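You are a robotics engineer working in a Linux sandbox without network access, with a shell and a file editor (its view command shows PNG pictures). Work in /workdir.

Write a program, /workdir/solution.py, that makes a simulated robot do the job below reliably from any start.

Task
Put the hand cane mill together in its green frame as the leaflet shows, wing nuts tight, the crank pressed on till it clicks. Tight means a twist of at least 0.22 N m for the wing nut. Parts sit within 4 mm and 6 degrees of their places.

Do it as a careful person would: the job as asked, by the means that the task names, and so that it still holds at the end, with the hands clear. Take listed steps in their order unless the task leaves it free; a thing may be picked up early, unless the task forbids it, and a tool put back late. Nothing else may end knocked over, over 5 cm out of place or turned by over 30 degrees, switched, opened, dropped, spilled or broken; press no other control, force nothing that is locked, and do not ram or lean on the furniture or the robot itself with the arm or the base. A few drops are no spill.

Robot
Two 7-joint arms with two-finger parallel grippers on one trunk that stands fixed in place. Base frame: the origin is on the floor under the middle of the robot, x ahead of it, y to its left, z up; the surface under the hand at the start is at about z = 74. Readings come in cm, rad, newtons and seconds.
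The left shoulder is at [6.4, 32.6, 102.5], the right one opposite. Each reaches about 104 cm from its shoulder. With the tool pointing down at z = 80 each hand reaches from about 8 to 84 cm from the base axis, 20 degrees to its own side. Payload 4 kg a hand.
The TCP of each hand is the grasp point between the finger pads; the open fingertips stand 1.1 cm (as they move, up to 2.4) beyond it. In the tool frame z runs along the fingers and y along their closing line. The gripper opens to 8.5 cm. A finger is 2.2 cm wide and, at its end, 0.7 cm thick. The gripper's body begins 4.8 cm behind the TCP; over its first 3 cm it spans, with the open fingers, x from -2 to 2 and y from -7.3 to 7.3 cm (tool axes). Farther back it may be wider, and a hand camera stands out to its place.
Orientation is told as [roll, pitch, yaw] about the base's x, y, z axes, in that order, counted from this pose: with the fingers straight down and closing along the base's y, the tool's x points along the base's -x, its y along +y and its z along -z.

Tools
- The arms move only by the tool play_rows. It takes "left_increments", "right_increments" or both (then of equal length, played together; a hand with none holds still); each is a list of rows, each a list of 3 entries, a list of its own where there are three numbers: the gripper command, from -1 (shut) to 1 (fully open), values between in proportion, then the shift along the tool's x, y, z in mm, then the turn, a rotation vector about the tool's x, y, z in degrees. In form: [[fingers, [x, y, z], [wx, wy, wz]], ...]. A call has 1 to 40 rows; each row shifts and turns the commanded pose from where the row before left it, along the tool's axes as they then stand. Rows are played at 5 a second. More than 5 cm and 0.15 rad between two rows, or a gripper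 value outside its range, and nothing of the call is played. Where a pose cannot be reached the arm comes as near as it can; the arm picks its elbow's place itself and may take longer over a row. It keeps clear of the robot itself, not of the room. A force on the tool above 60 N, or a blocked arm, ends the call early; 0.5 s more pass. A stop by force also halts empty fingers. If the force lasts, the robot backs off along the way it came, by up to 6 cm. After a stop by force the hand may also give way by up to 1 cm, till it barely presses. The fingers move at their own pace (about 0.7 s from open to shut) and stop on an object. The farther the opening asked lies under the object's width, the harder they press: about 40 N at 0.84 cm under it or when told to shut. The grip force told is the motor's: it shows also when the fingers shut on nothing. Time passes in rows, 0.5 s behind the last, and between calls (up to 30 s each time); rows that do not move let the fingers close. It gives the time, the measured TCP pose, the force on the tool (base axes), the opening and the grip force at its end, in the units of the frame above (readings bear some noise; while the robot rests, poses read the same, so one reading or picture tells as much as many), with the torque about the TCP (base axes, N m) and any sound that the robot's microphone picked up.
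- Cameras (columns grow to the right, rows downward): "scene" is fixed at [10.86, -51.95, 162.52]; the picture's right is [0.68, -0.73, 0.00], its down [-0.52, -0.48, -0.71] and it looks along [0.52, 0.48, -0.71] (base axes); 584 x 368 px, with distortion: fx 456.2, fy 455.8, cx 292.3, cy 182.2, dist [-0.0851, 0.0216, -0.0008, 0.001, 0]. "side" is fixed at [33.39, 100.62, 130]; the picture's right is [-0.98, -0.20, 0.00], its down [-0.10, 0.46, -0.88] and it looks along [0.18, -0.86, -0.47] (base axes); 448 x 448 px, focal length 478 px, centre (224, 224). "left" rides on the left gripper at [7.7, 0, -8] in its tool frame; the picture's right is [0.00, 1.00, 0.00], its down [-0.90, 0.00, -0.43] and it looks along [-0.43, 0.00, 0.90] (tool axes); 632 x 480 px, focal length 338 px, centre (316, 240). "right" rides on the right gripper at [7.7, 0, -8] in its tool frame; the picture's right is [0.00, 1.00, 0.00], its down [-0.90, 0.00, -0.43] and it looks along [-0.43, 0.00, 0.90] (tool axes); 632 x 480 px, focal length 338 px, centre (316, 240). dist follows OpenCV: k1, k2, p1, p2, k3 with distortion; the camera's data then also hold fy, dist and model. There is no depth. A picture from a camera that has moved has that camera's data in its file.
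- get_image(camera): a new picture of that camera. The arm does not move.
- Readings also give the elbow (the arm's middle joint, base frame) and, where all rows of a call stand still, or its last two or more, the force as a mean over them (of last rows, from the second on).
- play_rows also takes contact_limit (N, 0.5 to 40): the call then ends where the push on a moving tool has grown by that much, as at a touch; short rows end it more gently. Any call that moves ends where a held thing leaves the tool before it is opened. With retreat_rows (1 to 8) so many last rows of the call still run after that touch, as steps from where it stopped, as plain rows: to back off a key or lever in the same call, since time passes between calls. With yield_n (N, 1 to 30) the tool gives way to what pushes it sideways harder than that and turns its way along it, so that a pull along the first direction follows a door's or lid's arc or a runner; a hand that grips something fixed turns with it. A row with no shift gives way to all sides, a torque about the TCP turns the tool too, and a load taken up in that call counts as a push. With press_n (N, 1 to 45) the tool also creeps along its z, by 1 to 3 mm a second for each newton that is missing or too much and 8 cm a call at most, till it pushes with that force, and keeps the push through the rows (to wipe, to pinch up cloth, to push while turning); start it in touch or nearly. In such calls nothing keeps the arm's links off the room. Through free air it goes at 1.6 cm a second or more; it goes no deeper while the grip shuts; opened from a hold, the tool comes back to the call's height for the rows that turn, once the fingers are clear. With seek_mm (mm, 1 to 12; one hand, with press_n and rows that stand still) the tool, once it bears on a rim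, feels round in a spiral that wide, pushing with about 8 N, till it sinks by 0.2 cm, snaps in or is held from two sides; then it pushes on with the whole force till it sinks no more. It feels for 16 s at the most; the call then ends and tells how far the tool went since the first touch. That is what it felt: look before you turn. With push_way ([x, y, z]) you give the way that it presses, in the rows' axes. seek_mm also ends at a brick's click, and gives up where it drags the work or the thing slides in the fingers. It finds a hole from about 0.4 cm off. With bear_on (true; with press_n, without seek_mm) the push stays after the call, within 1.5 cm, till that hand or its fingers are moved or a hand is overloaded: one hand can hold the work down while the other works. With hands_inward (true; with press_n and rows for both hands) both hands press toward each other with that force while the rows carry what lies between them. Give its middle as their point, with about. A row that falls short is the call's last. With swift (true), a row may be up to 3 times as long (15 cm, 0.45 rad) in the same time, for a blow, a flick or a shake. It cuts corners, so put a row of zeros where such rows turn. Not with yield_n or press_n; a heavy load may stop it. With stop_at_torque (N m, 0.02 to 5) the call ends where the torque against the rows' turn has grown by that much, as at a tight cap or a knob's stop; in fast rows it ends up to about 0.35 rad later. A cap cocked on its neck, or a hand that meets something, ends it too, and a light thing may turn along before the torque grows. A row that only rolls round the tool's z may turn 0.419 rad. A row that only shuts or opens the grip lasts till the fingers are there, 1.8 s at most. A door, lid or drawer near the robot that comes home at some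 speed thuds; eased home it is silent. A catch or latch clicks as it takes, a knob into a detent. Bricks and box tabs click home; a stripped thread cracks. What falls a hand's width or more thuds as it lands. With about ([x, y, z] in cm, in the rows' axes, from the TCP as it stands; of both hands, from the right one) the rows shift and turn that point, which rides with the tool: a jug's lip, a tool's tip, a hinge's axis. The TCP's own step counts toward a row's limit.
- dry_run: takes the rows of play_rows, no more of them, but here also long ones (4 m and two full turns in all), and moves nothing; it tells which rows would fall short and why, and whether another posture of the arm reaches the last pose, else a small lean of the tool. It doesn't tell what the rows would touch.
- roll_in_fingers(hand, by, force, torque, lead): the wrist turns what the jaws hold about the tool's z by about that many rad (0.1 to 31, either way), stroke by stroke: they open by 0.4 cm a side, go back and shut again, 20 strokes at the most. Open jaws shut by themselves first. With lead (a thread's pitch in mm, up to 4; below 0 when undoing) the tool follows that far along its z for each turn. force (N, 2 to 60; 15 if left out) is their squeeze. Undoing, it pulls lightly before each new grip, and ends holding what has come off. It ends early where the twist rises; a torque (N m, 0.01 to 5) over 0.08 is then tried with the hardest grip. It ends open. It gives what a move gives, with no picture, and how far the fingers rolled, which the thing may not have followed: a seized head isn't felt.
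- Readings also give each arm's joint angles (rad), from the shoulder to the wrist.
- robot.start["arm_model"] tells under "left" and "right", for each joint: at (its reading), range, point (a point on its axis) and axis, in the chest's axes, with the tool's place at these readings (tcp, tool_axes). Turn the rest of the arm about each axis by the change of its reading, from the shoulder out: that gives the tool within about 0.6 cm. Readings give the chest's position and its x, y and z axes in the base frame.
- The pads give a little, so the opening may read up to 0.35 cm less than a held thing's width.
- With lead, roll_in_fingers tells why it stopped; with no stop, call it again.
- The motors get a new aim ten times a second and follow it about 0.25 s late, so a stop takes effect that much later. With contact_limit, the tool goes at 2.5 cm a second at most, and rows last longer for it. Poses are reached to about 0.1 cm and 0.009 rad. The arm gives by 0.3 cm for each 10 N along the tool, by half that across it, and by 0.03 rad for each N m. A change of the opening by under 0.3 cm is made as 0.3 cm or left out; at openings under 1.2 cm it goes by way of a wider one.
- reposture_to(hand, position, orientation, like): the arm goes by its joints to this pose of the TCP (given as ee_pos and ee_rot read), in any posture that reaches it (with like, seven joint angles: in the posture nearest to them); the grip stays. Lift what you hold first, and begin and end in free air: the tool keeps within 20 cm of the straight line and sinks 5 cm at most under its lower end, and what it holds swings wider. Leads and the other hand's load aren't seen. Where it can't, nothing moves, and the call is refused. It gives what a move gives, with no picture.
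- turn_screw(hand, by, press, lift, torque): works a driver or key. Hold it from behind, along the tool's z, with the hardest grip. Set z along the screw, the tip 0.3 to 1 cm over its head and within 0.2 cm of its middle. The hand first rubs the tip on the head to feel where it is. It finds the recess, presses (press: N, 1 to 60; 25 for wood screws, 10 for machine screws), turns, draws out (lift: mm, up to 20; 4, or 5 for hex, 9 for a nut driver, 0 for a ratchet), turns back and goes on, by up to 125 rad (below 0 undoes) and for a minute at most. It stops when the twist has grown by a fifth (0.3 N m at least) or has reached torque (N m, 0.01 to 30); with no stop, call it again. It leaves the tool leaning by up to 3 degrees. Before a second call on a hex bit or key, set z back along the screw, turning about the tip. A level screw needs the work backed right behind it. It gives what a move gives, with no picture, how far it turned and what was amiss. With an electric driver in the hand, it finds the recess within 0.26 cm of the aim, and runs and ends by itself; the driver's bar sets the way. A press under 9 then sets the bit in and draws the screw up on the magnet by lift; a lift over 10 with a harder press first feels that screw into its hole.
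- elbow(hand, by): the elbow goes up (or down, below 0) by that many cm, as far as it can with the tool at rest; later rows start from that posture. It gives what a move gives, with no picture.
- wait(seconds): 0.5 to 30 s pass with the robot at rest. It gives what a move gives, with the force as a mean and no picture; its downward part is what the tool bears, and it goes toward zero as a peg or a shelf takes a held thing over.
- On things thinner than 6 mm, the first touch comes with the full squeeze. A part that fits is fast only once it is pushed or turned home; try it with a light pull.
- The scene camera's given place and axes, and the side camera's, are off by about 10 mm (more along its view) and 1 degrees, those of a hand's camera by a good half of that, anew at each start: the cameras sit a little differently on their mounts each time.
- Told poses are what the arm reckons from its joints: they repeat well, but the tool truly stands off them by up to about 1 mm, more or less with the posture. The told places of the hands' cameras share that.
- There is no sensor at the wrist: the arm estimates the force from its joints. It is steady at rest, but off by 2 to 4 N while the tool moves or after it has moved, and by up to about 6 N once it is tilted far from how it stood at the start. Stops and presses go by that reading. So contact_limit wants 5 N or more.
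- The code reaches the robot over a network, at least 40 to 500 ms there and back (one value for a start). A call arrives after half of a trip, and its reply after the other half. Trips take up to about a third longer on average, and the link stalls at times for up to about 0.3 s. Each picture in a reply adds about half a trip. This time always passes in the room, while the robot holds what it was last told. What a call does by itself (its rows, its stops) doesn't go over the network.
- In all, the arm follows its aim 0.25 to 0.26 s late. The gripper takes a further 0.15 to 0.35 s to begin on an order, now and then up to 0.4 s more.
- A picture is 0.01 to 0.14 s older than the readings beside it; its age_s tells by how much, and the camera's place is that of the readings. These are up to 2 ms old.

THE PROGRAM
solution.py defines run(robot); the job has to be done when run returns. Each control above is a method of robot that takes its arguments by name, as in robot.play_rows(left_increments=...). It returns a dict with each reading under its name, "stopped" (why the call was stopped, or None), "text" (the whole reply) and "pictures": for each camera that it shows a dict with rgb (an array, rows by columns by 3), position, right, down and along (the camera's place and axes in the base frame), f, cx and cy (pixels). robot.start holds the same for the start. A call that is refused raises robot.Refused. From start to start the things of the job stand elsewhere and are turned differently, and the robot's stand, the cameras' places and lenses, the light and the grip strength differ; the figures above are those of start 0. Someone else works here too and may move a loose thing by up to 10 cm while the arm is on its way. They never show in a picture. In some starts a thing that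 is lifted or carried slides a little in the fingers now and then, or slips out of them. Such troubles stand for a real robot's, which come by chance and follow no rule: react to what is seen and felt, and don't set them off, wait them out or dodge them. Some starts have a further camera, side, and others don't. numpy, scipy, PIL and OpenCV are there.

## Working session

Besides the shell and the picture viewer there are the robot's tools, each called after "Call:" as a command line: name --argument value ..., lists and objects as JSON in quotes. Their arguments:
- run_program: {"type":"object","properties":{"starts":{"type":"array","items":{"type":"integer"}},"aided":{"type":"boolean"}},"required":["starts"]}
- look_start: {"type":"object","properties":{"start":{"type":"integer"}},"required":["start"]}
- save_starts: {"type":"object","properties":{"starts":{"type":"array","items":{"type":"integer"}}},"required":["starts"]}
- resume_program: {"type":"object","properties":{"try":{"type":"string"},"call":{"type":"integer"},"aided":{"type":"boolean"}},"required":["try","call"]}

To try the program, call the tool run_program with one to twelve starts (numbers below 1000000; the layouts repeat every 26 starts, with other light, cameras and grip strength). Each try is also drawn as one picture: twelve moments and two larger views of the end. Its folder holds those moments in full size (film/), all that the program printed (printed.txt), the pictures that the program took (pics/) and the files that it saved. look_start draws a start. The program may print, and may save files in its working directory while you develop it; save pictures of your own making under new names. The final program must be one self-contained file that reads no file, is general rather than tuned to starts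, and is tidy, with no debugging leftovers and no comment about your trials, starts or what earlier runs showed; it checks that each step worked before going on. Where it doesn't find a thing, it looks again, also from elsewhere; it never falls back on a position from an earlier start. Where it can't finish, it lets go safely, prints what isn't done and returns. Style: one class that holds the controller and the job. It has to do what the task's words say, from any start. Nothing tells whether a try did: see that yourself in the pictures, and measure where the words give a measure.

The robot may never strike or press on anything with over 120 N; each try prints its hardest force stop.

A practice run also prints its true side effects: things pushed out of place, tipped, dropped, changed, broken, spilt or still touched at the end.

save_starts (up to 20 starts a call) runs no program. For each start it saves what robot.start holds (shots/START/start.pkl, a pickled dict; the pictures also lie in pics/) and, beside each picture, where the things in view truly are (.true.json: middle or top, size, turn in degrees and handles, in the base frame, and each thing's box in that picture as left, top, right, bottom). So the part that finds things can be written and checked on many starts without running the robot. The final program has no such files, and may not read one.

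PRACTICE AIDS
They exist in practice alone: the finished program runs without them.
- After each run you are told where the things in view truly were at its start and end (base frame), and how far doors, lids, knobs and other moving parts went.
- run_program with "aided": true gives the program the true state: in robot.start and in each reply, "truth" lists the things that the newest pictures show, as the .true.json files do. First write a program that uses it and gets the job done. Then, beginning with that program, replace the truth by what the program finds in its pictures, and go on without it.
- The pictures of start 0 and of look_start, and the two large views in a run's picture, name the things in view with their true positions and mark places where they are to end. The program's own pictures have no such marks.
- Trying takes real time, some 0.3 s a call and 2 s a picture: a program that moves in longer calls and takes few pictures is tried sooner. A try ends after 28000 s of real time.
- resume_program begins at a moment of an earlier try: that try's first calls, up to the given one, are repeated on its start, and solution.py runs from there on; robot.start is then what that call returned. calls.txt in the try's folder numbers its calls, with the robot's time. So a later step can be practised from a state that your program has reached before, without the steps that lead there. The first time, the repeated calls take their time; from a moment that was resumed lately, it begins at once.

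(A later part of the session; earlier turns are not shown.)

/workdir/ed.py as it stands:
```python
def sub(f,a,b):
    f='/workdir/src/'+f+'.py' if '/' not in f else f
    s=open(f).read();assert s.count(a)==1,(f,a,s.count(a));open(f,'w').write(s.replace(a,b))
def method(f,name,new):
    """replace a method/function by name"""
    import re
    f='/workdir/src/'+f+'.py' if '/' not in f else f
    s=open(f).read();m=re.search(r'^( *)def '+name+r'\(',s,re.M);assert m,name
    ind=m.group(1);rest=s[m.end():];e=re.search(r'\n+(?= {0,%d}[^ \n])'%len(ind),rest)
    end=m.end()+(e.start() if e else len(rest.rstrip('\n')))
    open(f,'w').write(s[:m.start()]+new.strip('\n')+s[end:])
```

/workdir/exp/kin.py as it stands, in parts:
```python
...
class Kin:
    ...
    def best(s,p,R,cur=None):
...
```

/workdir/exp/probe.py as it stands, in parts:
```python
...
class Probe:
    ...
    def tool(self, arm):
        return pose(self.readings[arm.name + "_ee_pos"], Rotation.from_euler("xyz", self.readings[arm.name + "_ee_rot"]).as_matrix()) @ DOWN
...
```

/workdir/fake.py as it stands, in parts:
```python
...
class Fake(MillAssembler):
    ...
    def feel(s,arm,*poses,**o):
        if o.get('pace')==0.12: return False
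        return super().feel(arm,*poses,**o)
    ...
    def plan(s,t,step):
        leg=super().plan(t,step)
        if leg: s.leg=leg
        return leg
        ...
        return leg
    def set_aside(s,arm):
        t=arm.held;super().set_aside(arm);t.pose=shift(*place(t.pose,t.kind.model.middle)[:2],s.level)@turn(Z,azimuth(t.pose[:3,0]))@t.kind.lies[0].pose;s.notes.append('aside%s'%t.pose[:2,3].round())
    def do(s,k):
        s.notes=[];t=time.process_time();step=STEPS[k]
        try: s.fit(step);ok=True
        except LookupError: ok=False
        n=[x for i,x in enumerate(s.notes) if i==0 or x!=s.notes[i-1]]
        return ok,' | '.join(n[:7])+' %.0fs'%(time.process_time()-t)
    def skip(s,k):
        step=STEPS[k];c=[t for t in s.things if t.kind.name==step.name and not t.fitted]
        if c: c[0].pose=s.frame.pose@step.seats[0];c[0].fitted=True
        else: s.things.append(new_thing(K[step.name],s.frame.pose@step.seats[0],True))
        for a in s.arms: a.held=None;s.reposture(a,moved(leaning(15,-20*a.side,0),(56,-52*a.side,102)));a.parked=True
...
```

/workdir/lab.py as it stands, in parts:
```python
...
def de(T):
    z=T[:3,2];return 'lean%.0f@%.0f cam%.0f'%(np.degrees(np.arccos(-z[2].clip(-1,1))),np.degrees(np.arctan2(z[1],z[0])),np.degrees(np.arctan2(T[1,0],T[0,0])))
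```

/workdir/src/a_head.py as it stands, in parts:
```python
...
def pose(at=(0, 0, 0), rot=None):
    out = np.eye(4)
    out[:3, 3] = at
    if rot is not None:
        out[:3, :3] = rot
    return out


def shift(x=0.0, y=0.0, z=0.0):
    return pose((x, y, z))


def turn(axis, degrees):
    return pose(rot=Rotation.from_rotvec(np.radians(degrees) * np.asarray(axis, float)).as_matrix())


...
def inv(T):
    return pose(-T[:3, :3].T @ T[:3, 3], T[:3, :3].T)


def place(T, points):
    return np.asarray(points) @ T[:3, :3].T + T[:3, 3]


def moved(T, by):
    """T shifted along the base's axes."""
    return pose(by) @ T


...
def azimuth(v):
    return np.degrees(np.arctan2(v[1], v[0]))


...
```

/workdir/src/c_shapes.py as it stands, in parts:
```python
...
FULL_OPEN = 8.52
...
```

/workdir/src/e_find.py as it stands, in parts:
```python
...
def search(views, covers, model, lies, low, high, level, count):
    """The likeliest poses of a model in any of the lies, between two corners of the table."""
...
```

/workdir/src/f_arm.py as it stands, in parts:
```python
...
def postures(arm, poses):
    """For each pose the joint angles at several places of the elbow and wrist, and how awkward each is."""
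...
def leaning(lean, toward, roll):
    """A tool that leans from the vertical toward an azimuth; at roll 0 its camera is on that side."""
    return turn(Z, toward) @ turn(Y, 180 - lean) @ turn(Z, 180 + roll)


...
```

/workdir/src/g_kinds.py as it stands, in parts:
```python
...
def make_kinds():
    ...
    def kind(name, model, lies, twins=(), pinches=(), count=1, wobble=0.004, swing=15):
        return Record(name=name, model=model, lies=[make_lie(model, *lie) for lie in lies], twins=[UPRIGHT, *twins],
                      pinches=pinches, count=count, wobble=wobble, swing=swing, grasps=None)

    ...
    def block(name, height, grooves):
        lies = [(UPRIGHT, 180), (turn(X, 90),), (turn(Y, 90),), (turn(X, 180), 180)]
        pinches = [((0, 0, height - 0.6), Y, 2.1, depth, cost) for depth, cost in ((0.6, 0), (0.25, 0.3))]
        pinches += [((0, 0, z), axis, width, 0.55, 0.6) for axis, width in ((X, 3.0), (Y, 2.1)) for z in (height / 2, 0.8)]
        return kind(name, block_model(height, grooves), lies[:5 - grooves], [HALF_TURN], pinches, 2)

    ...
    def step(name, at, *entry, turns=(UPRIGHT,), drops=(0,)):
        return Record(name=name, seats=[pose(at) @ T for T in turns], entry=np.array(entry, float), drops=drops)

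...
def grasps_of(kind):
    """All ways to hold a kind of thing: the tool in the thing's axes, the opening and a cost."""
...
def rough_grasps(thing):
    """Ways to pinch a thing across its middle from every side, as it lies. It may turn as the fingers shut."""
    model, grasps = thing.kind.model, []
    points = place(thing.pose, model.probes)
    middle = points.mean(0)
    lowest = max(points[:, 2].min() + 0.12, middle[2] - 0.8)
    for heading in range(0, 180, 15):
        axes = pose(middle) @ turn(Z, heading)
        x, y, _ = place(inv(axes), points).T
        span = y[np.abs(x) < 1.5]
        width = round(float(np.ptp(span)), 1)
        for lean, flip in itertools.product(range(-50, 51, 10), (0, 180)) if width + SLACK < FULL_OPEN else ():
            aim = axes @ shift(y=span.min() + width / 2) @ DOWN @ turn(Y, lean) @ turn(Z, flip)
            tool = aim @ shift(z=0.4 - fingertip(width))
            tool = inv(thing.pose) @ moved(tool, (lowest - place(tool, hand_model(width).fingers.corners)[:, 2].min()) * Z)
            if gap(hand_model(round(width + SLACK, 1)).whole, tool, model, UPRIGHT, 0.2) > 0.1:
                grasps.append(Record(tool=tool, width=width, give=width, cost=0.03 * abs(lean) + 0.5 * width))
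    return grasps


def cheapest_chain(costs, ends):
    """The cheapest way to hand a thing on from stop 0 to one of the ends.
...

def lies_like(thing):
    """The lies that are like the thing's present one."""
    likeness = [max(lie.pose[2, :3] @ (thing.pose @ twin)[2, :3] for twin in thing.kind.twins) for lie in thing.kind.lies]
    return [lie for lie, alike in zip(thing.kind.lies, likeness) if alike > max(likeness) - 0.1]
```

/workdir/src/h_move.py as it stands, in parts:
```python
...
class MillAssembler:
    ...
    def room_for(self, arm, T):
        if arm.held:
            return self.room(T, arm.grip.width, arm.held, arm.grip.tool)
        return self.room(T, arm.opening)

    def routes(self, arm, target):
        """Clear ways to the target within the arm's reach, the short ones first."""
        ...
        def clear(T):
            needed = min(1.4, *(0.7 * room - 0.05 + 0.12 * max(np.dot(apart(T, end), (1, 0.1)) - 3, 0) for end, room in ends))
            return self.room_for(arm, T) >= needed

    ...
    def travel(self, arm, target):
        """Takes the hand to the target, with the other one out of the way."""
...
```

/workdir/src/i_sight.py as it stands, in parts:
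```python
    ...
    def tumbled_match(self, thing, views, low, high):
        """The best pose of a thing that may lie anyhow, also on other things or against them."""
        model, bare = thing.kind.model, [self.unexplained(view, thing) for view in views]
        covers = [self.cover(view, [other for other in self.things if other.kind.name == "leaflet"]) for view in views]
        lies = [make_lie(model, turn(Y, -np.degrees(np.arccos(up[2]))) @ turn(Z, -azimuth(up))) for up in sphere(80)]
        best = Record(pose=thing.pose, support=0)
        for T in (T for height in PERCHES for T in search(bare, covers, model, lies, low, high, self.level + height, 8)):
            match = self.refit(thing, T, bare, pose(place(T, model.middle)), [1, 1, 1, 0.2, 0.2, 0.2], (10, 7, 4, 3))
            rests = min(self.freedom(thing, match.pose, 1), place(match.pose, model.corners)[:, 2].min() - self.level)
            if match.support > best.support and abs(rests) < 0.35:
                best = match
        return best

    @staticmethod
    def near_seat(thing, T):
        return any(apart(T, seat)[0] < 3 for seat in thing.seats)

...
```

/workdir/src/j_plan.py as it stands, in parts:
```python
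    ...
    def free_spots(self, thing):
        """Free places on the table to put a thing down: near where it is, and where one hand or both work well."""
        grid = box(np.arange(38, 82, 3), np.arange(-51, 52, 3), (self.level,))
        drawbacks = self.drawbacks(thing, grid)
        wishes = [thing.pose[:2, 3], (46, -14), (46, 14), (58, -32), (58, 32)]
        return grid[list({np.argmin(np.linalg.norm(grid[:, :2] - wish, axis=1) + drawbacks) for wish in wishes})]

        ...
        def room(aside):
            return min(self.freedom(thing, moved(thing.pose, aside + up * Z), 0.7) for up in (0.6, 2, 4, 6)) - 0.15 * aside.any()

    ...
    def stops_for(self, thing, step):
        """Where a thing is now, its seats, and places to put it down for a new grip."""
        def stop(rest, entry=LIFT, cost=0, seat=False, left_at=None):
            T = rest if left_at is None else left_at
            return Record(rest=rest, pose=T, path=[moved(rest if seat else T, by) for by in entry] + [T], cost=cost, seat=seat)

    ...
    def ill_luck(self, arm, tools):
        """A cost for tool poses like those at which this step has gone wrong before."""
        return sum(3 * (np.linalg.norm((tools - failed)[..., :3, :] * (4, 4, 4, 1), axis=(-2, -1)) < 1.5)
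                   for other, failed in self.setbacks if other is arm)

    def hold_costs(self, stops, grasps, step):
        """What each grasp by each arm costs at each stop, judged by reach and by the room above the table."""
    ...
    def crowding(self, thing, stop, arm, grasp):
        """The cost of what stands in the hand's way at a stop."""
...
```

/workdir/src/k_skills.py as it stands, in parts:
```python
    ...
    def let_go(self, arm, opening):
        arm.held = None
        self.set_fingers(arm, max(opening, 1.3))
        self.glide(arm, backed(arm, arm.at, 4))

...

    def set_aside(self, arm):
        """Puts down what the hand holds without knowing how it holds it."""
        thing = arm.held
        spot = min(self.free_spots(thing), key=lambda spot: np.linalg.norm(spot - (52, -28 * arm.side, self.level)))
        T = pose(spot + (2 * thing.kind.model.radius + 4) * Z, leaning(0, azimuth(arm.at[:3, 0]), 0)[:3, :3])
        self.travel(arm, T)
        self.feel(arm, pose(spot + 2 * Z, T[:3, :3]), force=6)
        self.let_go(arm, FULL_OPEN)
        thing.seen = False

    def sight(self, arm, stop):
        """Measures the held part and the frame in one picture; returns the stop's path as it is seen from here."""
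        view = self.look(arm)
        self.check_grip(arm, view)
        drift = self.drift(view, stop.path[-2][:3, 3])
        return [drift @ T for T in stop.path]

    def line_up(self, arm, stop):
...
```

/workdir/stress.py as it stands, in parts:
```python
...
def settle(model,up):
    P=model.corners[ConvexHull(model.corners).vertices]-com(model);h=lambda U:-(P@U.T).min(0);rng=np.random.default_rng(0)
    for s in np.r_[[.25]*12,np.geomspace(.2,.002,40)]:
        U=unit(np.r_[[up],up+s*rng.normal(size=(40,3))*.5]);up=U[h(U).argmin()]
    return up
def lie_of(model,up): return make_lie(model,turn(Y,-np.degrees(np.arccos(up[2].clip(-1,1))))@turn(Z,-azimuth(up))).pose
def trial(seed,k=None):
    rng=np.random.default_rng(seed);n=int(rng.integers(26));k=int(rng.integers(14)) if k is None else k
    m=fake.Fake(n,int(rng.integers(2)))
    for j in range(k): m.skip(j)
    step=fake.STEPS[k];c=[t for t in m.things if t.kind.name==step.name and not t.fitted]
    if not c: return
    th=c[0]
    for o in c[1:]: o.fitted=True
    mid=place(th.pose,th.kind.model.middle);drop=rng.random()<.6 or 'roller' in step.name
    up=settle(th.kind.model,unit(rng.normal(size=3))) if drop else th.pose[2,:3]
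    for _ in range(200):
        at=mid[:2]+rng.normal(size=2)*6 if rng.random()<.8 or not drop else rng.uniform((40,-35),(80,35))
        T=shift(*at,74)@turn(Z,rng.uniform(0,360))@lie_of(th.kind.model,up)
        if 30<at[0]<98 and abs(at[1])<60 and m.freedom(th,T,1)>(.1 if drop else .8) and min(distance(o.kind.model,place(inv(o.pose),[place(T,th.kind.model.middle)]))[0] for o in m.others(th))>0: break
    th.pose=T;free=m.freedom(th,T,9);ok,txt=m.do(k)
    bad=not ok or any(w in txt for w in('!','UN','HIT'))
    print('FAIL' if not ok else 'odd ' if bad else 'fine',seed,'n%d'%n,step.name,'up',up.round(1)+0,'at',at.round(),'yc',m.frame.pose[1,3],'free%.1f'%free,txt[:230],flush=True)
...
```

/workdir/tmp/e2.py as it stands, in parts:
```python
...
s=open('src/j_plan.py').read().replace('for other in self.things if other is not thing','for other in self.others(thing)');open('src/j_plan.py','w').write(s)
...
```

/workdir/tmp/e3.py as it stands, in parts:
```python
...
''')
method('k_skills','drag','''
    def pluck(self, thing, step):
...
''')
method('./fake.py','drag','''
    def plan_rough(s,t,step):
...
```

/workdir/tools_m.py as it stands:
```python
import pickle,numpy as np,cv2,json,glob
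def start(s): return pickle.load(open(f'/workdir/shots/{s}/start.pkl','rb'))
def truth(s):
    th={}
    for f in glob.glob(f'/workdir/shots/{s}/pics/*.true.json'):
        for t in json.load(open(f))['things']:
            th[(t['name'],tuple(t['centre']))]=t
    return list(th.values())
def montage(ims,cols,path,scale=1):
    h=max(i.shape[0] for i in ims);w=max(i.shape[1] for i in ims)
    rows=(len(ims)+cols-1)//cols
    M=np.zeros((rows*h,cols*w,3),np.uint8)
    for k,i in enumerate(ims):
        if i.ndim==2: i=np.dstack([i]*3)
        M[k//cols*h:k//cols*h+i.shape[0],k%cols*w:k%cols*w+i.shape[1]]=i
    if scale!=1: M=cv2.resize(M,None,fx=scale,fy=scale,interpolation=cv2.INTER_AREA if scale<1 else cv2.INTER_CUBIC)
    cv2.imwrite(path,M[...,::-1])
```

```bash
cd /workdir && cat tmp/s1 tmp/s2 | python -c "
import sys,re,collections
c=collections.Counter();t=collections.Counter()
for l in sys.stdin:
    m=re.search(r'n\d+ (.*?) up (\[.*?\])',l);u=re.sub(r'[\[\] ]+',' ',m[2]) if 'roller' not in l else ''
    t[m[1],u]+=1;c[m[1],u]+='nudge' in l
print('; '.join('%s%s%d/%d'%(*k,c[k],t[k]) for k in sorted(t) if c[k]))"; grep -h roller tmp/s1 | head -5 | cut -c1-200; grep -h "block" tmp/s1 | grep nudge | head -8 | cut -c1-170
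```

```text
feed chute -1. 0. 0. 1/1; feed chute 0. 0. -1. 8/8; gear guard -1. 0. 0. 1/3; juice pan 0. 1. 0. 1/1; long roller21/29; short block 0. -1. 0. 8/8; short block 0. 1. 0. 11/11; short roller19/29; tall block 0. -1. 0. 13/13; tall block 0. 1. 0. 9/9; tall block 1. 0. 0. 2/6; top bridge -0.6 0. -0.8 5/5; top bridge 0. 0. -1. 6/6; top bridge 0.6 0. -0.8 4/4; wing nut -0.2 1. -0.2 1/2; wing nut 0. -1. -0.2 18/18; wing nut 0. 1. -0.2 13/14; wing nut 0.2 1. -0.2 6/31
fine 18 n23 long roller up [-0.9  0.   0.5] at [41. 17.] yc 10.0 free4.2 nudge | r w4.5 c0.0 lean0@-177 cam-30 | aside[ 41. -33.] | l w4.4 c3.2 lean30@-114 cam-24 1s
fine 19 n15 long roller up [-0.3  0.  -1. ] at [43. 18.] yc 5.0 free2.4 nudge | r w4.4 c0.0 lean0@126 cam-45 | aside[ 42. -13.] | l w4.4 c3.0 lean0@0 cam-44 1s
fine 22 n20 long roller up [-0.7  0.  -0.7] at [ 73. -31.] yc 0.0 free1.3 nudge | r w4.5 c0.0 lean0@108 cam-75 | aside[ 38. -25.] | r w4.4 c3.3 lean0@0 cam-74 1s
fine 25 n13 short roller up [-1.   0.   0.3] at [ 71. -27.] yc 0.0 free1.5 nudge | r w4.7 c0.0 lean0@-168 cam-15 | aside[ 40. -48.] | r w4.4 c3.7 lean0@0 cam-2 1s
fine 32 n22 short roller up [ 0.5  0.  -0.9] at [73. 41.] yc 10.0 free3.6 nudge | l w4.6 c0.0 lean0@-138 cam-15 | aside[38. 27.] | l w4.4 c3.5 lean0@0 cam172 1s
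fine 6 n11 short block up [0. 1. 0.] at [ 58. -24.] yc 5.0 free3.6 nudge | r w3.3 c0.0 lean0@120 cam-60 | aside[ 56. -24.] | r w2.1 c4.6 lean0@0 cam36 3s
fine 8 n18 tall block up [ 0. -1.  0.] at [69. -2.] yc 10.0 free1.7 nudge | r w3.4 c0.0 lean0@0 cam0 | aside[ 47. -15.] | r w2.1 c4.4 lean15@82 cam82 3s
fine 12 n15 tall block up [0. 1. 0.] at [76. -2.] yc 5.0 free2.3 nudge | l w3.7 c0.0 lean30@-75 cam-75 | aside[65. 42.] | l w2.1 c4.2 lean0@0 cam4 2s
fine 16 n14 short block up [0. 1. 0.] at [ 52. -16.] yc 0.0 free5.8 nudge | l w3.3 c0.0 lean0@75 cam-105 | aside[65. 39.] | l w2.1 c4.5 lean15@-21 cam-21 3s
fine 20 n23 tall block up [0. 1. 0.] at [47.  0.] yc 10.0 free3.5 nudge | r w3.2 c0.0 lean0@165 cam-15 | aside[ 47. -42.] | r w2.1 c4.4 lean30@72 cam72 2s
fine 24 n9 tall block up [ 0. -1.  0.] at [ 68. -23.] yc 0.0 free4.4 nudge | r w3.2 c0.0 lean0@15 cam15 | aside[ 44. -21.] | r w2.1 c4.4 lean15@101 cam101 2s
fine 39 n25 short block up [ 0. -1.  0.] at [ 55. -17.] yc 0.0 free1.2 nudge | r w3.0 c0.0 lean0@60 cam60 | aside[ 50. -39.] | r w2.1 c4.0 lean0@0 cam-30 2s
fine 60 n4 tall block up [ 0. -1.  0.] at [80. -7.] yc 0.0 free2.8 nudge | r w4.9 c0.0 lean20@30 cam30 | aside[ 47. -18.] | l w2.1 c4.5 lean15@-155 cam-155 2s
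```

```bash
cd /workdir && cat > tmp/t6.py <<'P'
from lab import *
import fake
m=fake.Fake(0)
for j in range(3): m.skip(j)
k=m.kinds['tall block'];th=[t for t in m.things if t.kind is k][0];th.pose=shift(55,-30,74)@turn(Z,20)@k.lies[1].pose;step=fake.STEPS[3]
m.things=[m.frame,th]
G=grasps_of(k);import collections;print(collections.Counter(g.width for g in G))
stops,ends=m.stops_for(th,step);c=m.hold_costs(stops,G,step);holds=list(itertools.product(m.arms,G))
print(np.isfinite(c[0]).sum(),cheapest_chain(c,ends))
for h in np.argsort(c[0])[:6]: print(c[0,h],holds[h][1].width,de(th.pose@holds[h][1].tool),m.crowding(th,stops[0],*holds[h]))
print([(round(g.width,1),g.tool[:3,2].round(1).tolist(),round(g.tool[2,3],1)) for g in G if g.width==3][:30:2])
print(m.plan(th,step))
P
python -c "exec(open('tmp/t6.py').read())" | cut -c1-700; for r in 012_start0 013_start2 014_start4 026_start23 026_start3; do echo $r; grep -B12 "held thing left" runs/$r/log.txt | grep -E "PLAN" | tail -1 | cut -c1-80; grep -A12 "held thing left" runs/$r/log.txt | grep -E " find" | head -3 | cut -c1-110; done
```

```text
Counter({2.1: 192, 3.0: 96})
16 (np.float64(inf), [(np.int64(0), np.int64(0), 1)])
0.5149139012340633 3.0 lean0@-70 cam110 0.20833333333333334
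0.5149139012340633 3.0 lean0@-70 cam-70 0.20833333333333334
0.5161727317182381 3.0 lean0@-70 cam110 0.20833333333333334
0.5161727317182381 3.0 lean0@-70 cam-70 0.20833333333333334
0.5817610261599503 3.0 lean15@110 cam110 0.5732550797520106
0.5817610261599503 3.0 lean15@110 cam-70 0.5732550797520106
[(3.0, [0.0, 0.0, -1.0], np.float64(4.2)), (3.0, [0.0, 0.3, -1.0], np.float64(4.1)), (3.0, [0.0, 0.3, -1.0], np.float64(4.1)), (3.0, [0.0, 0.5, -0.9], np.float64(3.9)), (3.0, [0.0, 0.5, -0.9], np.float64(3.9)), (3.0, [0.0, 0.7, -0.7], np.float64(3.6)), (3.0, [0.0, 0.7, -0.7], np.float64(3.6)), (3.0, [0.0, 0.9, -0.5], np.float64(3.3)), (3.0, [0.0, 0.9, -0.5], np.float64(3.3)), (3.0, [0.0, 1.0, -0.3], np.float64(2.8)), (3.0, [0.0, 1.0, -0.3], np.float64(2.8)), (3.0, [0.0, 1.0, 0.0], np.float64(2.3)), (3.0, [0.0, 1.0, 0.0], np.float64(2.3)), (3.0, [0.0, 1.0, 0.3], np.float64(1.9)), (3.0, [0.0, 1.0, 0.3], np.float64(1.9))]
None
012_start0
013_start2
78 t162 PLAN pulp strainer left held w0.1 cost2.9 legs1 lean0@-40 cam-69 -> lean
014_start4
267 t467 PLAN top bridge right held w1.0 cost2.9 legs1 lean15@88 cam88 -> lean15
026_start23
55 t129 PLAN juice pan left held w0.1 cost3.2 legs1 lean0@123 cam5 -> lean0@-123
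62 t137  find juice pan 1 q0.81 [74.7 28.4 75.5] [-0. -0. -1.] [([74.6, 28.5, 75.6], -173.0, 0)]
65 t142  find juice pan 2 q0.75 [74.66 28.39 75.48] [ 0.01 -0.   -1.  ] [([74.6, 28.5, 75.6], -173.0, 0)]
68 t147  find juice pan 1 q0.79 [74.72 28.4  75.5 ] [-0. -0. -1.] [([74.6, 28.5, 75.6], -173.0, 0)]
026_start3
463 t961 PLAN wing nut right held w0.3 cost3.5 legs1 lean0@99 cam5 -> lean0@175 
450 t939  find wing nut 1 q0.51 [ 55.95 -26.53  75.06] [0. 0. 1.] [([55.9, -26.5, 75.0], 5.0, 0), ([65.9, 5.6,
453 t944  find wing nut 2 q0.55 [ 55.92 -26.58  75.05] [0. 0. 1.] [([55.9, -26.5, 75.0], 5.0, 0), ([65.9, 5.6,
470 t972  find wing nut 1 q0.54 [ 55.81 -26.46  75.06] [-0.  0.  1.] [([55.8, -26.5, 75.0], 5.0, 0), ([65.9, 5
```

```bash
cd /workdir && cat > tmp/e4.py <<'P'
from ed import *
sub('g_kinds','''        pinches += [((0, 0, z), axis, width, 0.55, 0.6) for axis, width in ((X, 3.0), (Y, 2.1)) for z in (height / 2, 0.8)]
''','''        pinches += [((0, 0, z), axis, width, depth, cost) for z in (height / 2, 0.8)
                    for axis, width, depth, cost in ((Y, 2.1, 0.55, 0.6), (X, 3.0, 0.55, 0.6), (X, 3.0, 0.05, 1.0))]
''')
sub('i_sight','''                best = match
        return best

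    @staticmethod''','''                best = match
        for _ in range(6):
            best.pose = max((best.pose @ twin for twin in thing.kind.twins), key=lambda T: T[2, 2])
        return best

    @staticmethod''')
method('./fake.py','set_aside','''
    def set_aside(s,arm):
        import stress
        t=arm.held;super().set_aside(arm);M=t.kind.model;up=stress.settle(M,t.pose[2,:3]);L=stress.lie_of(M,up)
        L=max((l.pose for l in t.kind.lies),key=lambda P:P[2,:3]@up) if 'roller' in t.kind.name or t.kind.name=='wing nut' else L
        t.pose=shift(*place(t.pose,M.middle)[:2],s.level)@turn(Z,azimuth(t.pose[:3,0]))@L;s.notes.append('aside%s'%t.pose[:2,3].round())
''')
sub('./stress.py','''    for _ in range(200):''','''    if 'roller' in step.name: up=th.kind.lies[1].pose[2,:3]
    if step.name=='wing nut': up=max((l.pose[2,:3] for l in th.kind.lies),key=lambda u:u@up)
    if step.name in('juice pan','pulp strainer','top bridge','feed chute') and up[2]<-.4: up=Z
    for _ in range(200):''')
P
python -c "exec(open('tmp/e4.py').read())"; export OMP_NUM_THREADS=1;(timeout 400 python stress.py 0 400 > tmp/s1 2>&1 & timeout 400 python stress.py 1000 1400 > tmp/s2 2>&1; wait); cat tmp/s1 tmp/s2 | cut -c1-4 | sort | uniq -c; cat tmp/s1 tmp/s2 | grep -v ^fine | sort -k4 | cut -c1-200; cat tmp/s1 tmp/s2 | grep nudge | awk '{print $4,$5}' | sort | uniq -c | tr '\n' ';'
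```

```text
     14 FAIL
    251 fine
      3 odd 
FAIL 1056 n17 feed chute up [-1.  0.  0.] at [ 92. -36.] yc 0.0 free9.0 nudge | r w7.3 c0.0 lean40@30 cam30 | aside[ 57. -23.] | nudge | r w5.8 c0.0 lean0@0 cam0 | aside[ 55. -23.] | nudge 11s
FAIL 138 n16 gear guard up [ 0. -1.  0.] at [ 94. -59.] yc -10.0 free9.0 !no grip takes the gear guard 5s
odd  1027 n16 juice pan up [0. 0. 1.] at [76.  5.] yc -10.0 free1.2 l w0.1 c5.0 lean15@-33 cam-33 | !there is no clear way for the hand | r w0.1 c5.9 lean15@-33 cam-33 | !there is no clear way for the
odd  34 n1 juice pan up [0. 1. 0.] at [76.  1.] yc 0.0 free1.8 nudge | r w3.2 c0.0 lean30@75 cam75 | aside[ 38. -38.] | l w0.1 c8.2 lean60@-103 cam-103 | HIT-0.55 | r w0.1 c3.5 lean0@0 cam-60 2s
FAIL 32 n22 short roller up [0. 0. 1.] at [67. 23.] yc 10.0 free0.3 !no grip takes the short roller 6s
odd  20 n23 tall block up [0. 1. 0.] at [47.  0.] yc 10.0 free3.5 r w3.0 c10.0 lean30@162 cam-18 | l w2.1 c4.3 lean0@0 cam30 | !the other hand can't get out of the way | l w2.1 c4.3 lean0@0 cam-150 | 
FAIL 125 n11 wing nut up [ 0.  0. -1.] at [ 48. -51.] yc 5.0 free9.0 nudge | r w1.7 c0.0 lean0@150 cam-30 | aside[ 59. -33.] | nudge | r w1.7 c0.0 lean0@150 cam-30 | aside[ 59. -33.] | nudge 22s
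FAIL 47 n2 wing nut up [ 0.  0. -1.] at [ 50. -10.] yc -5.0 free2.1 nudge | l w1.7 c0.0 lean0@150 cam-30 | aside[59. 33.] | nudge | l w1.7 c0.0 lean0@-0 cam0 | aside[59. 33.] | nudge 21s
FAIL 122 n22 wing nut up [ 0.  0. -1.] at [ 54. -48.] yc 10.0 free9.0 nudge | r w1.7 c0.0 lean0@45 cam45 | aside[ 53. -36.] | nudge | r w1.7 c0.0 lean0@45 cam45 | aside[ 53. -36.] | nudge 22s
FAIL 1107 n19 wing nut up [ 0.  0. -1.] at [ 55. -23.] yc 0.0 free1.3 nudge | r w1.6 c0.0 lean0@60 cam60 | aside[ 53. -30.] | nudge | r w1.6 c0.0 lean0@60 cam60 | aside[ 53. -30.] | nudge 26s
FAIL 55 n25 wing nut up [ 0.  0. -1.] at [ 61. -27.] yc 0.0 free2.8 nudge | r w1.7 c0.0 lean0@90 cam-90 | aside[ 53. -33.] | nudge | r w1.7 c0.0 lean0@90 cam-90 | aside[ 53. -33.] | nudge 22s
FAIL 1029 n14 wing nut up [ 0.  0. -1.] at [ 65. -14.] yc 0.0 free2.0 nudge | r w1.7 c0.0 lean0@150 cam-30 | aside[ 56. -33.] | nudge | r w1.7 c0.0 lean0@165 cam-15 | aside[ 56. -33.] | nudge 21s
FAIL 1094 n18 wing nut up [ 0.  0. -1.] at [38. 16.] yc 10.0 free9.0 nudge | r w1.7 c0.0 lean0@150 cam-30 | aside[ 56. -33.] | nudge | r w1.7 c0.0 lean0@120 cam-60 | aside[ 56. -33.] | nudge 22s
FAIL 17 n19 wing nut up [ 0.  0. -1.] at [42. -0.] yc 0.0 free9.0 nudge | l w1.7 c0.0 lean0@15 cam-165 | aside[59. 33.] | nudge | l w1.7 c0.0 lean0@15 cam15 | aside[59. 33.] | nudge 22s
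FAIL 1025 n19 wing nut up [ 0.  0. -1.] at [47. -6.] yc 0.0 free4.6 nudge | l w1.7 c0.0 lean0@30 cam-150 | aside[59. 33.] | nudge | l w1.7 c0.0 lean0@30 cam30 | aside[59. 33.] | nudge 22s
FAIL 1051 n2 wing nut up [ 0.  0. -1.] at [53.  3.] yc -5.0 free0.6 nudge | r w1.7 c0.0 lean0@150 cam150 | aside[ 50. -36.] | nudge | r w1.6 c0.0 lean0@120 cam-60 | aside[ 50. -36.] | nudge 22s
FAIL 72 n24 wing nut up [ 0.  0. -1.] at [54. 13.] yc 0.0 free0.3 nudge | r w3.0 c0.0 lean0@135 cam135 | aside[ 59. -27.] | nudge | r w1.7 c0.0 lean0@90 cam-90 | aside[ 59. -27.] | nudge 25s
      1 feed chute;      1 juice pan;      1 short block;      5 tall block;     17 wing nut;
```

```bash
cd /workdir && cat > tmp/e5.py <<'P'
from ed import *
method('k_skills','set_aside','''
    def set_aside(self, arm):
        """Puts down what the hand holds by feel alone, and as nearly upright as it knows."""
        thing = arm.held
        spot = min(self.free_spots(thing), key=lambda spot: np.linalg.norm(spot - (52, -28 * arm.side, self.level)))
        tools = np.array([moved(leaning(lean, toward, roll), spot + 4 * Z)
                          for lean in (0, 25, 50) for toward in range(0, 360, 30) for roll in (0, 180)])
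        hovers = moved(tools, 2 * thing.kind.model.radius * Z)
        costs = (np.maximum(*(postures(arm, T)[1].min(1) for T in (tools, hovers))) + self.ill_luck(arm, tools)
                 + 3 * tools[:, 2, 2] - thing.kind.model.radius * (tools @ inv(arm.grip.tool))[:, 2, 2])
        best = min(range(len(tools)), key=lambda k: costs[k] + 20 * (self.room(tools[k], FULL_OPEN, apart_from=thing) < 0.5))
        self.aim = arm, tools[best]
        self.travel(arm, hovers[best])
        self.feel(arm, moved(tools[best], -2 * Z), force=6)
        self.let_go(arm, FULL_OPEN)
        thing.seen = False
''')
sub('g_kinds','''                grasps.append(Record(tool=tool, width=width, give=width, cost=0.03 * abs(lean) + 0.5 * width))''',
'''                from_below = 12 * max(tool[2, 2] - 0.3, 0)
                grasps.append(Record(tool=tool, width=width, give=width, cost=0.03 * abs(lean) + 0.5 * width + from_below))''')
sub('./stress.py','''    if step.name=='wing nut': up=max((l.pose[2,:3] for l in th.kind.lies),key=lambda u:u@up)
    if step.name in('juice pan','pulp strainer','top bridge','feed chute') and''','''    if step.name=='wing nut': up=max(((l.pose@w)[2,:3] for l in th.kind.lies for w in th.kind.twins),key=lambda u:u@up)
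    if step.name in('juice pan','pulp strainer') and''')
sub('./fake.py',"L=max((l.pose for l in t.kind.lies),key","L=max((l.pose@w for l in t.kind.lies for w in t.kind.twins[:2 if t.kind.count==2 else 1]),key")
P
python -c "exec(open('tmp/e5.py').read())"; export OMP_NUM_THREADS=1;(timeout 400 python stress.py 0 400 > tmp/s1 2>&1 & timeout 400 python stress.py 1000 1400 > tmp/s2 2>&1; wait); cat tmp/s1 tmp/s2 | cut -c1-4 | sort | uniq -c; cat tmp/s1 tmp/s2 | grep -v ^fine | sort -k4 | cut -c1-200; cat tmp/s1 tmp/s2 | grep nudge | awk '{print $4,$5}' | sort | uniq -c | tr '\n' ';'
```

```text
      5 FAIL
    319 fine
      2 odd 
FAIL 138 n16 gear guard up [ 0. -1.  0.] at [ 94. -59.] yc -10.0 free9.0 !no grip takes the gear guard 5s
odd  1027 n16 juice pan up [0. 0. 1.] at [76.  5.] yc -10.0 free1.2 l w0.1 c5.0 lean15@-33 cam-33 | !there is no clear way for the hand | r w0.1 c5.9 lean15@-33 cam-33 | !there is no clear way for the
FAIL 32 n22 short roller up [0. 0. 1.] at [67. 23.] yc 10.0 free0.3 !no grip takes the short roller 6s
FAIL 152 n17 tall block up [ 0. -1.  0.] at [ 55. -12.] yc 0.0 free1.1 nudge | l w3.2 c0.0 lean0@60 cam-120 | aside[63. 32.] | nudge | l w3.1 c0.0 lean0@0 cam0 | aside[63. 32.] | nudge 30s
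odd  20 n23 tall block up [0. 1. 0.] at [47.  0.] yc 10.0 free3.5 r w3.0 c10.0 lean30@162 cam-18 | l w2.1 c4.3 lean0@0 cam30 | !the other hand can't get out of the way | l w2.1 c4.3 lean0@0 cam-150 | 
FAIL 1126 n6 tall block up [1. 0. 0.] at [51.  4.] yc 10.0 free0.8 nudge | l w2.4 c0.0 lean10@-75 cam-75 | aside[62. 34.] | nudge | l w2.1 c0.0 lean0@90 cam-90 | aside[62. 34.] | nudge 57s
FAIL 144 n8 wing nut up [-0.2  1.  -0.2] at [73. -0.] yc 0.0 free0.3 !no grip takes the wing nut 12s
      7 feed chute;      1 juice pan;      1 short block;      6 tall block;     11 top bridge;      9 wing nut;
```

```bash
cd /workdir && cat > tmp/t7.py <<'P'
import stress,fake,lab
from lab import *
op=fake.Fake.plan
def plan(s,t,step):
    l=op(s,t,step)
    if not l:
        stops,ends=s.stops_for(t,step);G=grasps_of(t.kind);c=s.hold_costs(stops,G,step);holds=list(itertools.product(s.arms,G))
        print('none',t.pose[:3,3],t.pose[2,:3],'first chain',cheapest_chain(c,ends),'spots',s.free_spots(t)[:,:2].tolist())
        for i in [0,*ends]:
            r=[(round(c[i,h]+s.crowding(t,stops[i],*holds[h]),1),holds[h][0].name[0],holds[h][1].width,de(stops[i].pose@holds[h][1].tool)) for h in np.argsort(c[i])[:120] if c[i,h]<25]
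            print(i,len(r),[tuple(map(str,x)) for x in sorted(r)[:3]])
        raise SystemExit
    return l
fake.Fake.plan=plan
for seed in (152,1126):
    try: stress.trial(seed)
    except SystemExit: pass
P
python -c "exec(open('tmp/t7.py').read())" | sed "s/np.int64//g; s/'//g" | cut -c1-330
```

```text
none [ 53.583 -14.137  75.05 ] [ 0. -1.  0.] first chain (np.float64(4.836930299570406), [((0), (202), 2)]) spots [[44.0, -15.0], [65.0, 33.0], [56.0, -39.0], [41.0, 9.0]]
0 72 [(0.7, l, 3.0, lean0@34 cam-124), (0.7, l, 3.0, lean0@34 cam-124), (0.7, l, 3.0, lean0@34 cam-124)]
1 120 [(1.5, l, 2.1, lean15@0 cam0), (1.5, r, 2.1, lean15@0 cam0), (1.5, r, 2.1, lean30@0 cam0)]
2 120 [(1.5, l, 2.1, lean15@-0 cam-0), (1.5, l, 2.1, lean30@-0 cam-0), (1.5, r, 2.1, lean15@-0 cam-0)]
none [50.391  6.373 75.5  ] [ 1. -0. -0.] first chain (np.float64(4.2055618544617275), [((0), (392), 2)]) spots [[44.0, 12.0], [59.0, -33.0], [62.0, 33.0], [38.0, -6.0]]
0 114 [(0.5, l, 2.1, lean0@27 cam-70), (0.5, r, 2.1, lean0@27 cam-70), (0.5, r, 2.1, lean0@27 cam110)]
1 120 [(1.5, l, 2.1, lean15@0 cam0), (1.5, r, 2.1, lean30@0 cam0), (1.6, l, 2.1, lean0@0 cam0)]
2 120 [(1.5, l, 2.1, lean15@-0 cam-0), (1.5, r, 2.1, lean30@-0 cam-0), (1.6, l, 2.1, lean0@0 cam-0)]
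```

```bash
cd /workdir && cat > tmp/t6.py <<'P'
from lab import *
import fake,collections
m=fake.Fake(17)
for j in range(3): m.skip(j)
k=m.kinds['tall block'];th=[t for t in m.things if t.kind is k][0];step=fake.STEPS[3]
G=grasps_of(k);holds=list(itertools.product(m.arms,G))
for lie in (1,2):
  th.pose=shift(63,32,74)@turn(Z,20)@k.lies[lie].pose
  stops,ends=m.stops_for(th,step);c=m.hold_costs(stops,G,step)
  print(collections.Counter((holds[h][1].width,de(th.pose@holds[h][1].tool)[:6],round(float(m.crowding(th,stops[0],*holds[h])))if m.crowding(th,stops[0],*holds[h])<99 else 'inf') for h in np.flatnonzero(c[0]<25)))
  l=m.plan(th,step);print(l and (l.cost,l.legs))
  up=[i for i,s in enumerate(stops) if i>2 and s.pose[2,2]>.9]
  print('upright rests',collections.Counter((holds[h][1].width,de(stops[i].pose@holds[h][1].tool)[:6],m.crowding(th,stops[i],*holds[h])<99) for i in up[::3] for h in np.flatnonzero((c[i]<25)&(c[0]<25))))
P
python -c "exec(open('tmp/t6.py').read())" | sed "s/np.//g; s/'//g"| cut -c1-600
```

```text
Counter({(3.0, lean15, 1): 8, (3.0, lean0@, 0): 8, (3.0, lean45, 1): 8, (3.0, lean30, 0): 8, (3.0, lean15, 0): 8})
(float64(9.829473148568141), 2)
upright rests Counter({(3.0, lean45, True_): 10, (3.0, lean60, True_): 4, (3.0, lean45, False): 4, (3.0, lean60, False): 3})
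Counter({(2.1, lean15, 0): 16, (2.1, lean30, 0): 16, (2.1, lean45, 0): 14, (2.1, lean0@, 0): 8, (2.1, lean60, 0): 4, (2.1, lean60, 1): 2, (2.1, lean45, inf): 2, (2.1, lean60, inf): 2})
(float64(8.842931883445708), 2)
upright rests Counter({(2.1, lean60, False): 6, (2.1, lean60, True_): 1})
```

```bash
cd /workdir && cat > tmp/t7.py <<'P'
import stress,fake,lab,collections
from lab import *
op=fake.Fake.plan;oc=fake.Fake.crowding;LOG=[];N=[0]
def crowding(s,t,stop,arm,g):
    c=oc(s,t,stop,arm,g);LOG.append((tuple(place(stop.pose,t.kind.model.middle)[:2].round().tolist()),'up' if stop.pose[2,2]>.9 else 'ly',g.width,de(stop.pose@g.tool)[:6],bool(c<99)));return c
def plan(s,t,step):
    LOG.clear();l=op(s,t,step)
    if not l:
        print(sorted(collections.Counter(LOG).items()));N[0]+=1
        if N[0]%2==0: print([(x.kind.name,place(x.pose,x.kind.model.middle)[:2].round().tolist()) for x in s.things if not x.fitted]);raise SystemExit
    return l
fake.Fake.plan=plan;fake.Fake.crowding=crowding
try: stress.trial(152)
except SystemExit: pass
P
python -c "exec(open('tmp/t7.py').read())" | sed "s/np.int64//g; s/'//g; s/\.0//g" | cut -c1-1500
```

```text
[(((55, -12), ly, 3, lean30, False), 8), (((55, -12), ly, 3, lean45, False), 4)]
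[(((41, 9), up, 2.1, lean0@, True), 4), (((41, 9), up, 2.1, lean15, True), 4), (((41, 9), up, 3, lean45, True), 1), (((41, 9), up, 3, lean60, False), 1), (((41, 9), up, 3, lean60, True), 2), (((55, -12), ly, 3, lean0@, False), 3), (((55, -12), ly, 3, lean0@, True), 1), (((55, -12), ly, 3, lean15, False), 2), (((55, -12), ly, 3, lean30, False), 2), (((55, -12), ly, 3, lean45, False), 2), (((64, 6), up, 2.1, lean0@, True), 6), (((64, 6), up, 2.1, lean15, True), 6), (((64, 6), up, 3, lean45, False), 4), (((64, 6), up, 3, lean60, False), 8), (((65, 32), ly, 3, lean0@, True), 4), (((65, 32), ly, 3, lean15, True), 2), (((65, 33), up, 2.1, lean0@, True), 1), (((65, 33), up, 2.1, lean15, True), 2), (((65, 33), up, 3, lean45, True), 1), (((65, 33), up, 3, lean60, False), 2)]
[(long roller, [44, 27]), (tall block, [65, 32]), (short block, [38, -1]), (short block, [45, -39]), (gear guard, [89, -37]), (top bridge, [70, -23]), (feed chute, [97, -28]), (wing nut, [36, -23]), (wing nut, [77, -8]), (crank, [72, -37]), (roller rest, [47, 29])]
```

```bash
cd /workdir && cat > tmp/t6.py <<'P'
from lab import *
import fake,collections
m=fake.Fake(17)
for j in range(3): m.skip(j)
k=m.kinds['tall block'];th=[t for t in m.things if t.kind is k][0];step=fake.STEPS[3]
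G=grasps_of(k);holds=list(itertools.product(m.arms,G))
th.pose=shift(63,32,74)@turn(Z,20)@k.lies[1].pose
stops,ends=m.stops_for(th,step);c=m.hold_costs(stops,G,step)
print(len(stops),[len(l.tilted) for l in k.lies],collections.Counter((tuple(s.pose[2,:3].round(1).tolist()),int((c[i]<25).any())) for i,s in enumerate(stops)))
print([l.pose.round(2).tolist() for l in k.lies])
P
python -c "exec(open('tmp/t6.py').read())" | cut -c1-900
```

```text
123 [1, 1, 1] Counter({((0.0, 1.0, 0.0), 1): 49, ((-1.0, 0.0, 0.0), 1): 48, ((0.0, 0.0, 1.0), 1): 26})
[[[1.0, 0.0, 0.0, 0.0], [0.0, 1.0, 0.0, 0.0], [0.0, 0.0, 1.0, 0.0], [0.0, 0.0, 0.0, 1.0]], [[1.0, 0.0, 0.0, 0.0], [0.0, 0.0, -1.0, 2.34], [0.0, 1.0, 0.0, 1.05], [0.0, 0.0, 0.0, 1.0]], [[0.0, 0.0, 1.0, -2.34], [0.0, 1.0, 0.0, 0.0], [-1.0, 0.0, 0.0, 1.5], [0.0, 0.0, 0.0, 1.0]]]
```

```bash
cd /workdir && cat > tmp/e6.py <<'P'
from ed import *
sub('i_sight','''                best = match
        for _ in range(6):
            best.pose = max((best.pose @ twin for twin in thing.kind.twins), key=lambda T: T[2, 2])
        return best
''','''                best = Record(pose=usual_way_up(thing.kind, match.pose), support=match.support)
        return best
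''')
sub('g_kinds','''def lies_like(''','''def usual_way_up(kind, T):
    """Of the poses that look like T, the one that is most like a lie."""
    for _ in range(6):
        T = max((T @ twin for twin in kind.twins), key=lambda T: max(lie.pose[2, :3] @ T[2, :3] for lie in kind.lies))
    return T


def lies_like(''')
sub('./stress.py','th.pose=T;free','th.pose=usual_way_up(th.kind,T);free')
sub('./fake.py',"@L;s.notes","@L;t.pose=usual_way_up(t.kind,t.pose);s.notes")
P
python -c "exec(open('tmp/e6.py').read())"; cat > tmp/t8.py <<'P'
import stress,fake,lab
from lab import *
of=fake.Fake.follow_route
def fr(s,arm,T):
    a=arm.at;q=arm.joints;n=len(list(itertools.islice(s.routes(arm,T),4)));ok=of(s,arm,T)
    if not ok: print('  noroute',arm.name,'held' if arm.held else '',a[:3,3].round(),de(a),'->',T[:3,3].round(),de(T),'routes',n,'q',q.round(1),'room',round(s.room_for(arm,a),2),round(s.room_for(arm,T),2))
    return ok
fake.Fake.follow_route=fr
for seed in (152,1126,20,1027): stress.trial(seed)
P
python -c "exec(open('tmp/t8.py').read())" | cut -c1-200 | head -30
```

```text
fine 152 n17 tall block up [ 0. -1.  0.] at [ 55. -12.] yc 0.0 free1.1 l w3.0 c14.6 lean0@34 cam-124 | l w3.0 c10.0 lean45@-120 cam-120 | r w2.1 c4.3 lean15@120 cam120 16s
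fine 1126 n6 tall block up [1. 0. 0.] at [51.  4.] yc 10.0 free0.8 r w2.1 c9.7 lean0@27 cam-70 | l w2.1 c5.6 lean45@-120 cam-120 6s
  noroute right  [38. 11. 79.] lean60@-60 cam-60 -> [ 56. -52. 102.] lean15@-20 cam-20 routes 0 q [ 1.2  1.4 -0.3  0.6  0.9  2.  -2.5] room 1.5 1.5
  noroute right  [38. 11. 79.] lean60@-60 cam-60 -> [ 56. -52. 108.] lean60@-60 cam-60 routes 0 q [ 1.2  1.4 -0.3  0.6  0.9  2.  -2.5] room 1.5 1.5
  noroute right  [38. 11. 79.] lean60@-60 cam-60 -> [ 56. -52. 102.] lean15@-20 cam-20 routes 0 q [ 1.2  1.4 -0.3  0.6  0.9  2.  -2.5] room 1.5 1.5
  noroute right  [38. 11. 79.] lean60@-60 cam-60 -> [ 56. -40. 108.] lean60@-60 cam-60 routes 0 q [ 1.2  1.4 -0.3  0.6  0.9  2.  -2.5] room 1.5 1.5
  noroute right  [38. 11. 79.] lean60@-60 cam-60 -> [ 56. -52. 102.] lean15@-20 cam-20 routes 0 q [ 1.2  1.4 -0.3  0.6  0.9  2.  -2.5] room 1.5 1.5
  noroute right  [38. 11. 79.] lean60@-60 cam-60 -> [ 56. -52. 102.] lean15@-20 cam-20 routes 0 q [ 1.2  1.4 -0.3  0.6  0.9  2.  -2.5] room 1.5 1.5
  noroute right  [38. 11. 79.] lean60@-60 cam-60 -> [ 56. -52. 108.] lean60@-60 cam-60 routes 0 q [ 1.2  1.4 -0.3  0.6  0.9  2.  -2.5] room 1.5 1.5
  noroute right  [38. 11. 79.] lean60@-60 cam-60 -> [ 56. -52. 102.] lean15@-20 cam-20 routes 0 q [ 1.2  1.4 -0.3  0.6  0.9  2.  -2.5] room 1.5 1.5
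  noroute right  [38. 11. 79.] lean60@-60 cam-60 -> [ 56. -40. 108.] lean60@-60 cam-60 routes 0 q [ 1.2  1.4 -0.3  0.6  0.9  2.  -2.5] room 1.5 1.5
  noroute right  [38. 11. 79.] lean60@-60 cam-60 -> [ 56. -52. 102.] lean15@-20 cam-20 routes 0 q [ 1.2  1.4 -0.3  0.6  0.9  2.  -2.5] room 1.5 1.5
  noroute right  [38. 11. 79.] lean60@-60 cam-60 -> [ 56. -52. 102.] lean15@-20 cam-20 routes 0 q [ 1.2  1.4 -0.3  0.6  0.9  2.  -2.5] room 1.5 1.5
  noroute right  [38. 11. 79.] lean60@-60 cam-60 -> [ 56. -52. 108.] lean60@-60 cam-60 routes 0 q [ 1.2  1.4 -0.3  0.6  0.9  2.  -2.5] room 1.5 1.5
  noroute right  [38. 11. 79.] lean60@-60 cam-60 -> [ 56. -52. 102.] lean15@-20 cam-20 routes 0 q [ 1.2  1.4 -0.3  0.6  0.9  2.  -2.5] room 1.5 1.5
  noroute right  [38. 11. 79.] lean60@-60 cam-60 -> [ 56. -40. 108.] lean60@-60 cam-60 routes 0 q [ 1.2  1.4 -0.3  0.6  0.9  2.  -2.5] room 1.5 1.5
  noroute right  [38. 11. 79.] lean60@-60 cam-60 -> [ 56. -52. 102.] lean15@-20 cam-20 routes 0 q [ 1.2  1.4 -0.3  0.6  0.9  2.  -2.5] room 1.5 1.5
  noroute right  [38. 11. 79.] lean60@-60 cam-60 -> [ 56. -52. 102.] lean15@-20 cam-20 routes 0 q [ 1.2  1.4 -0.3  0.6  0.9  2.  -2.5] room 1.5 1.5
  noroute right  [38. 11. 79.] lean60@-60 cam-60 -> [ 56. -52. 108.] lean60@-60 cam-60 routes 0 q [ 1.2  1.4 -0.3  0.6  0.9  2.  -2.5] room 1.5 1.5
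  noroute right  [38. 11. 79.] lean60@-60 cam-60 -> [ 56. -52. 102.] lean15@-20 cam-20 routes 0 q [ 1.2  1.4 -0.3  0.6  0.9  2.  -2.5] room 1.5 1.5
  noroute right  [38. 11. 79.] lean60@-60 cam-60 -> [ 56. -40. 108.] lean60@-60 cam-60 routes 0 q [ 1.2  1.4 -0.3  0.6  0.9  2.  -2.5] room 1.5 1.5
  noroute right  [38. 11. 79.] lean60@-60 cam-60 -> [ 56. -52. 102.] lean15@-20 cam-20 routes 0 q [ 1.2  1.4 -0.3  0.6  0.9  2.  -2.5] room 1.5 1.5
  noroute right  [38. 11. 79.] lean60@-60 cam-60 -> [ 56. -52. 102.] lean15@-20 cam-20 routes 0 q [ 1.2  1.4 -0.3  0.6  0.9  2.  -2.5] room 1.5 1.5
  noroute right  [38. 11. 79.] lean60@-60 cam-60 -> [ 56. -52. 108.] lean60@-60 cam-60 routes 0 q [ 1.2  1.4 -0.3  0.6  0.9  2.  -2.5] room 1.5 1.5
  noroute right  [38. 11. 79.] lean60@-60 cam-60 -> [ 56. -52. 102.] lean15@-20 cam-20 routes 0 q [ 1.2  1.4 -0.3  0.6  0.9  2.  -2.5] room 1.5 1.5
  noroute right  [38. 11. 79.] lean60@-60 cam-60 -> [ 56. -40. 108.] lean60@-60 cam-60 routes 0 q [ 1.2  1.4 -0.3  0.6  0.9  2.  -2.5] room 1.5 1.5
  noroute right  [38. 11. 79.] lean60@-60 cam-60 -> [ 56. -52. 102.] lean15@-20 cam-20 routes 0 q [ 1.2  1.4 -0.3  0.6  0.9  2.  -2.5] room 1.5 1.5
odd  20 n23 tall block up [0. 1. 0.] at [47.  0.] yc 10.0 free3.5 r w3.0 c10.0 lean30@162 cam-18 | l w2.1 c4.3 lean0@0 cam30 | !the other hand can't get out of the way | l w2.1 c4.3 lean0@0 cam-150 | 
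  noroute left  [ 56.  52. 102.] lean15@20 cam20 -> [71.  1. 86.] lean15@-33 cam-33 routes 0 q [-0.7  0.4 -0.6  1.5  0.3  1.  -0.2] room 1.5 -0.71
  noroute left  [ 56.  52. 102.] lean15@20 cam20 -> [71.  1. 86.] lean15@-33 cam-33 routes 0 q [-0.7  0.4 -0.6  1.5  0.3  1.  -0.2] room 1.5 -0.71
```

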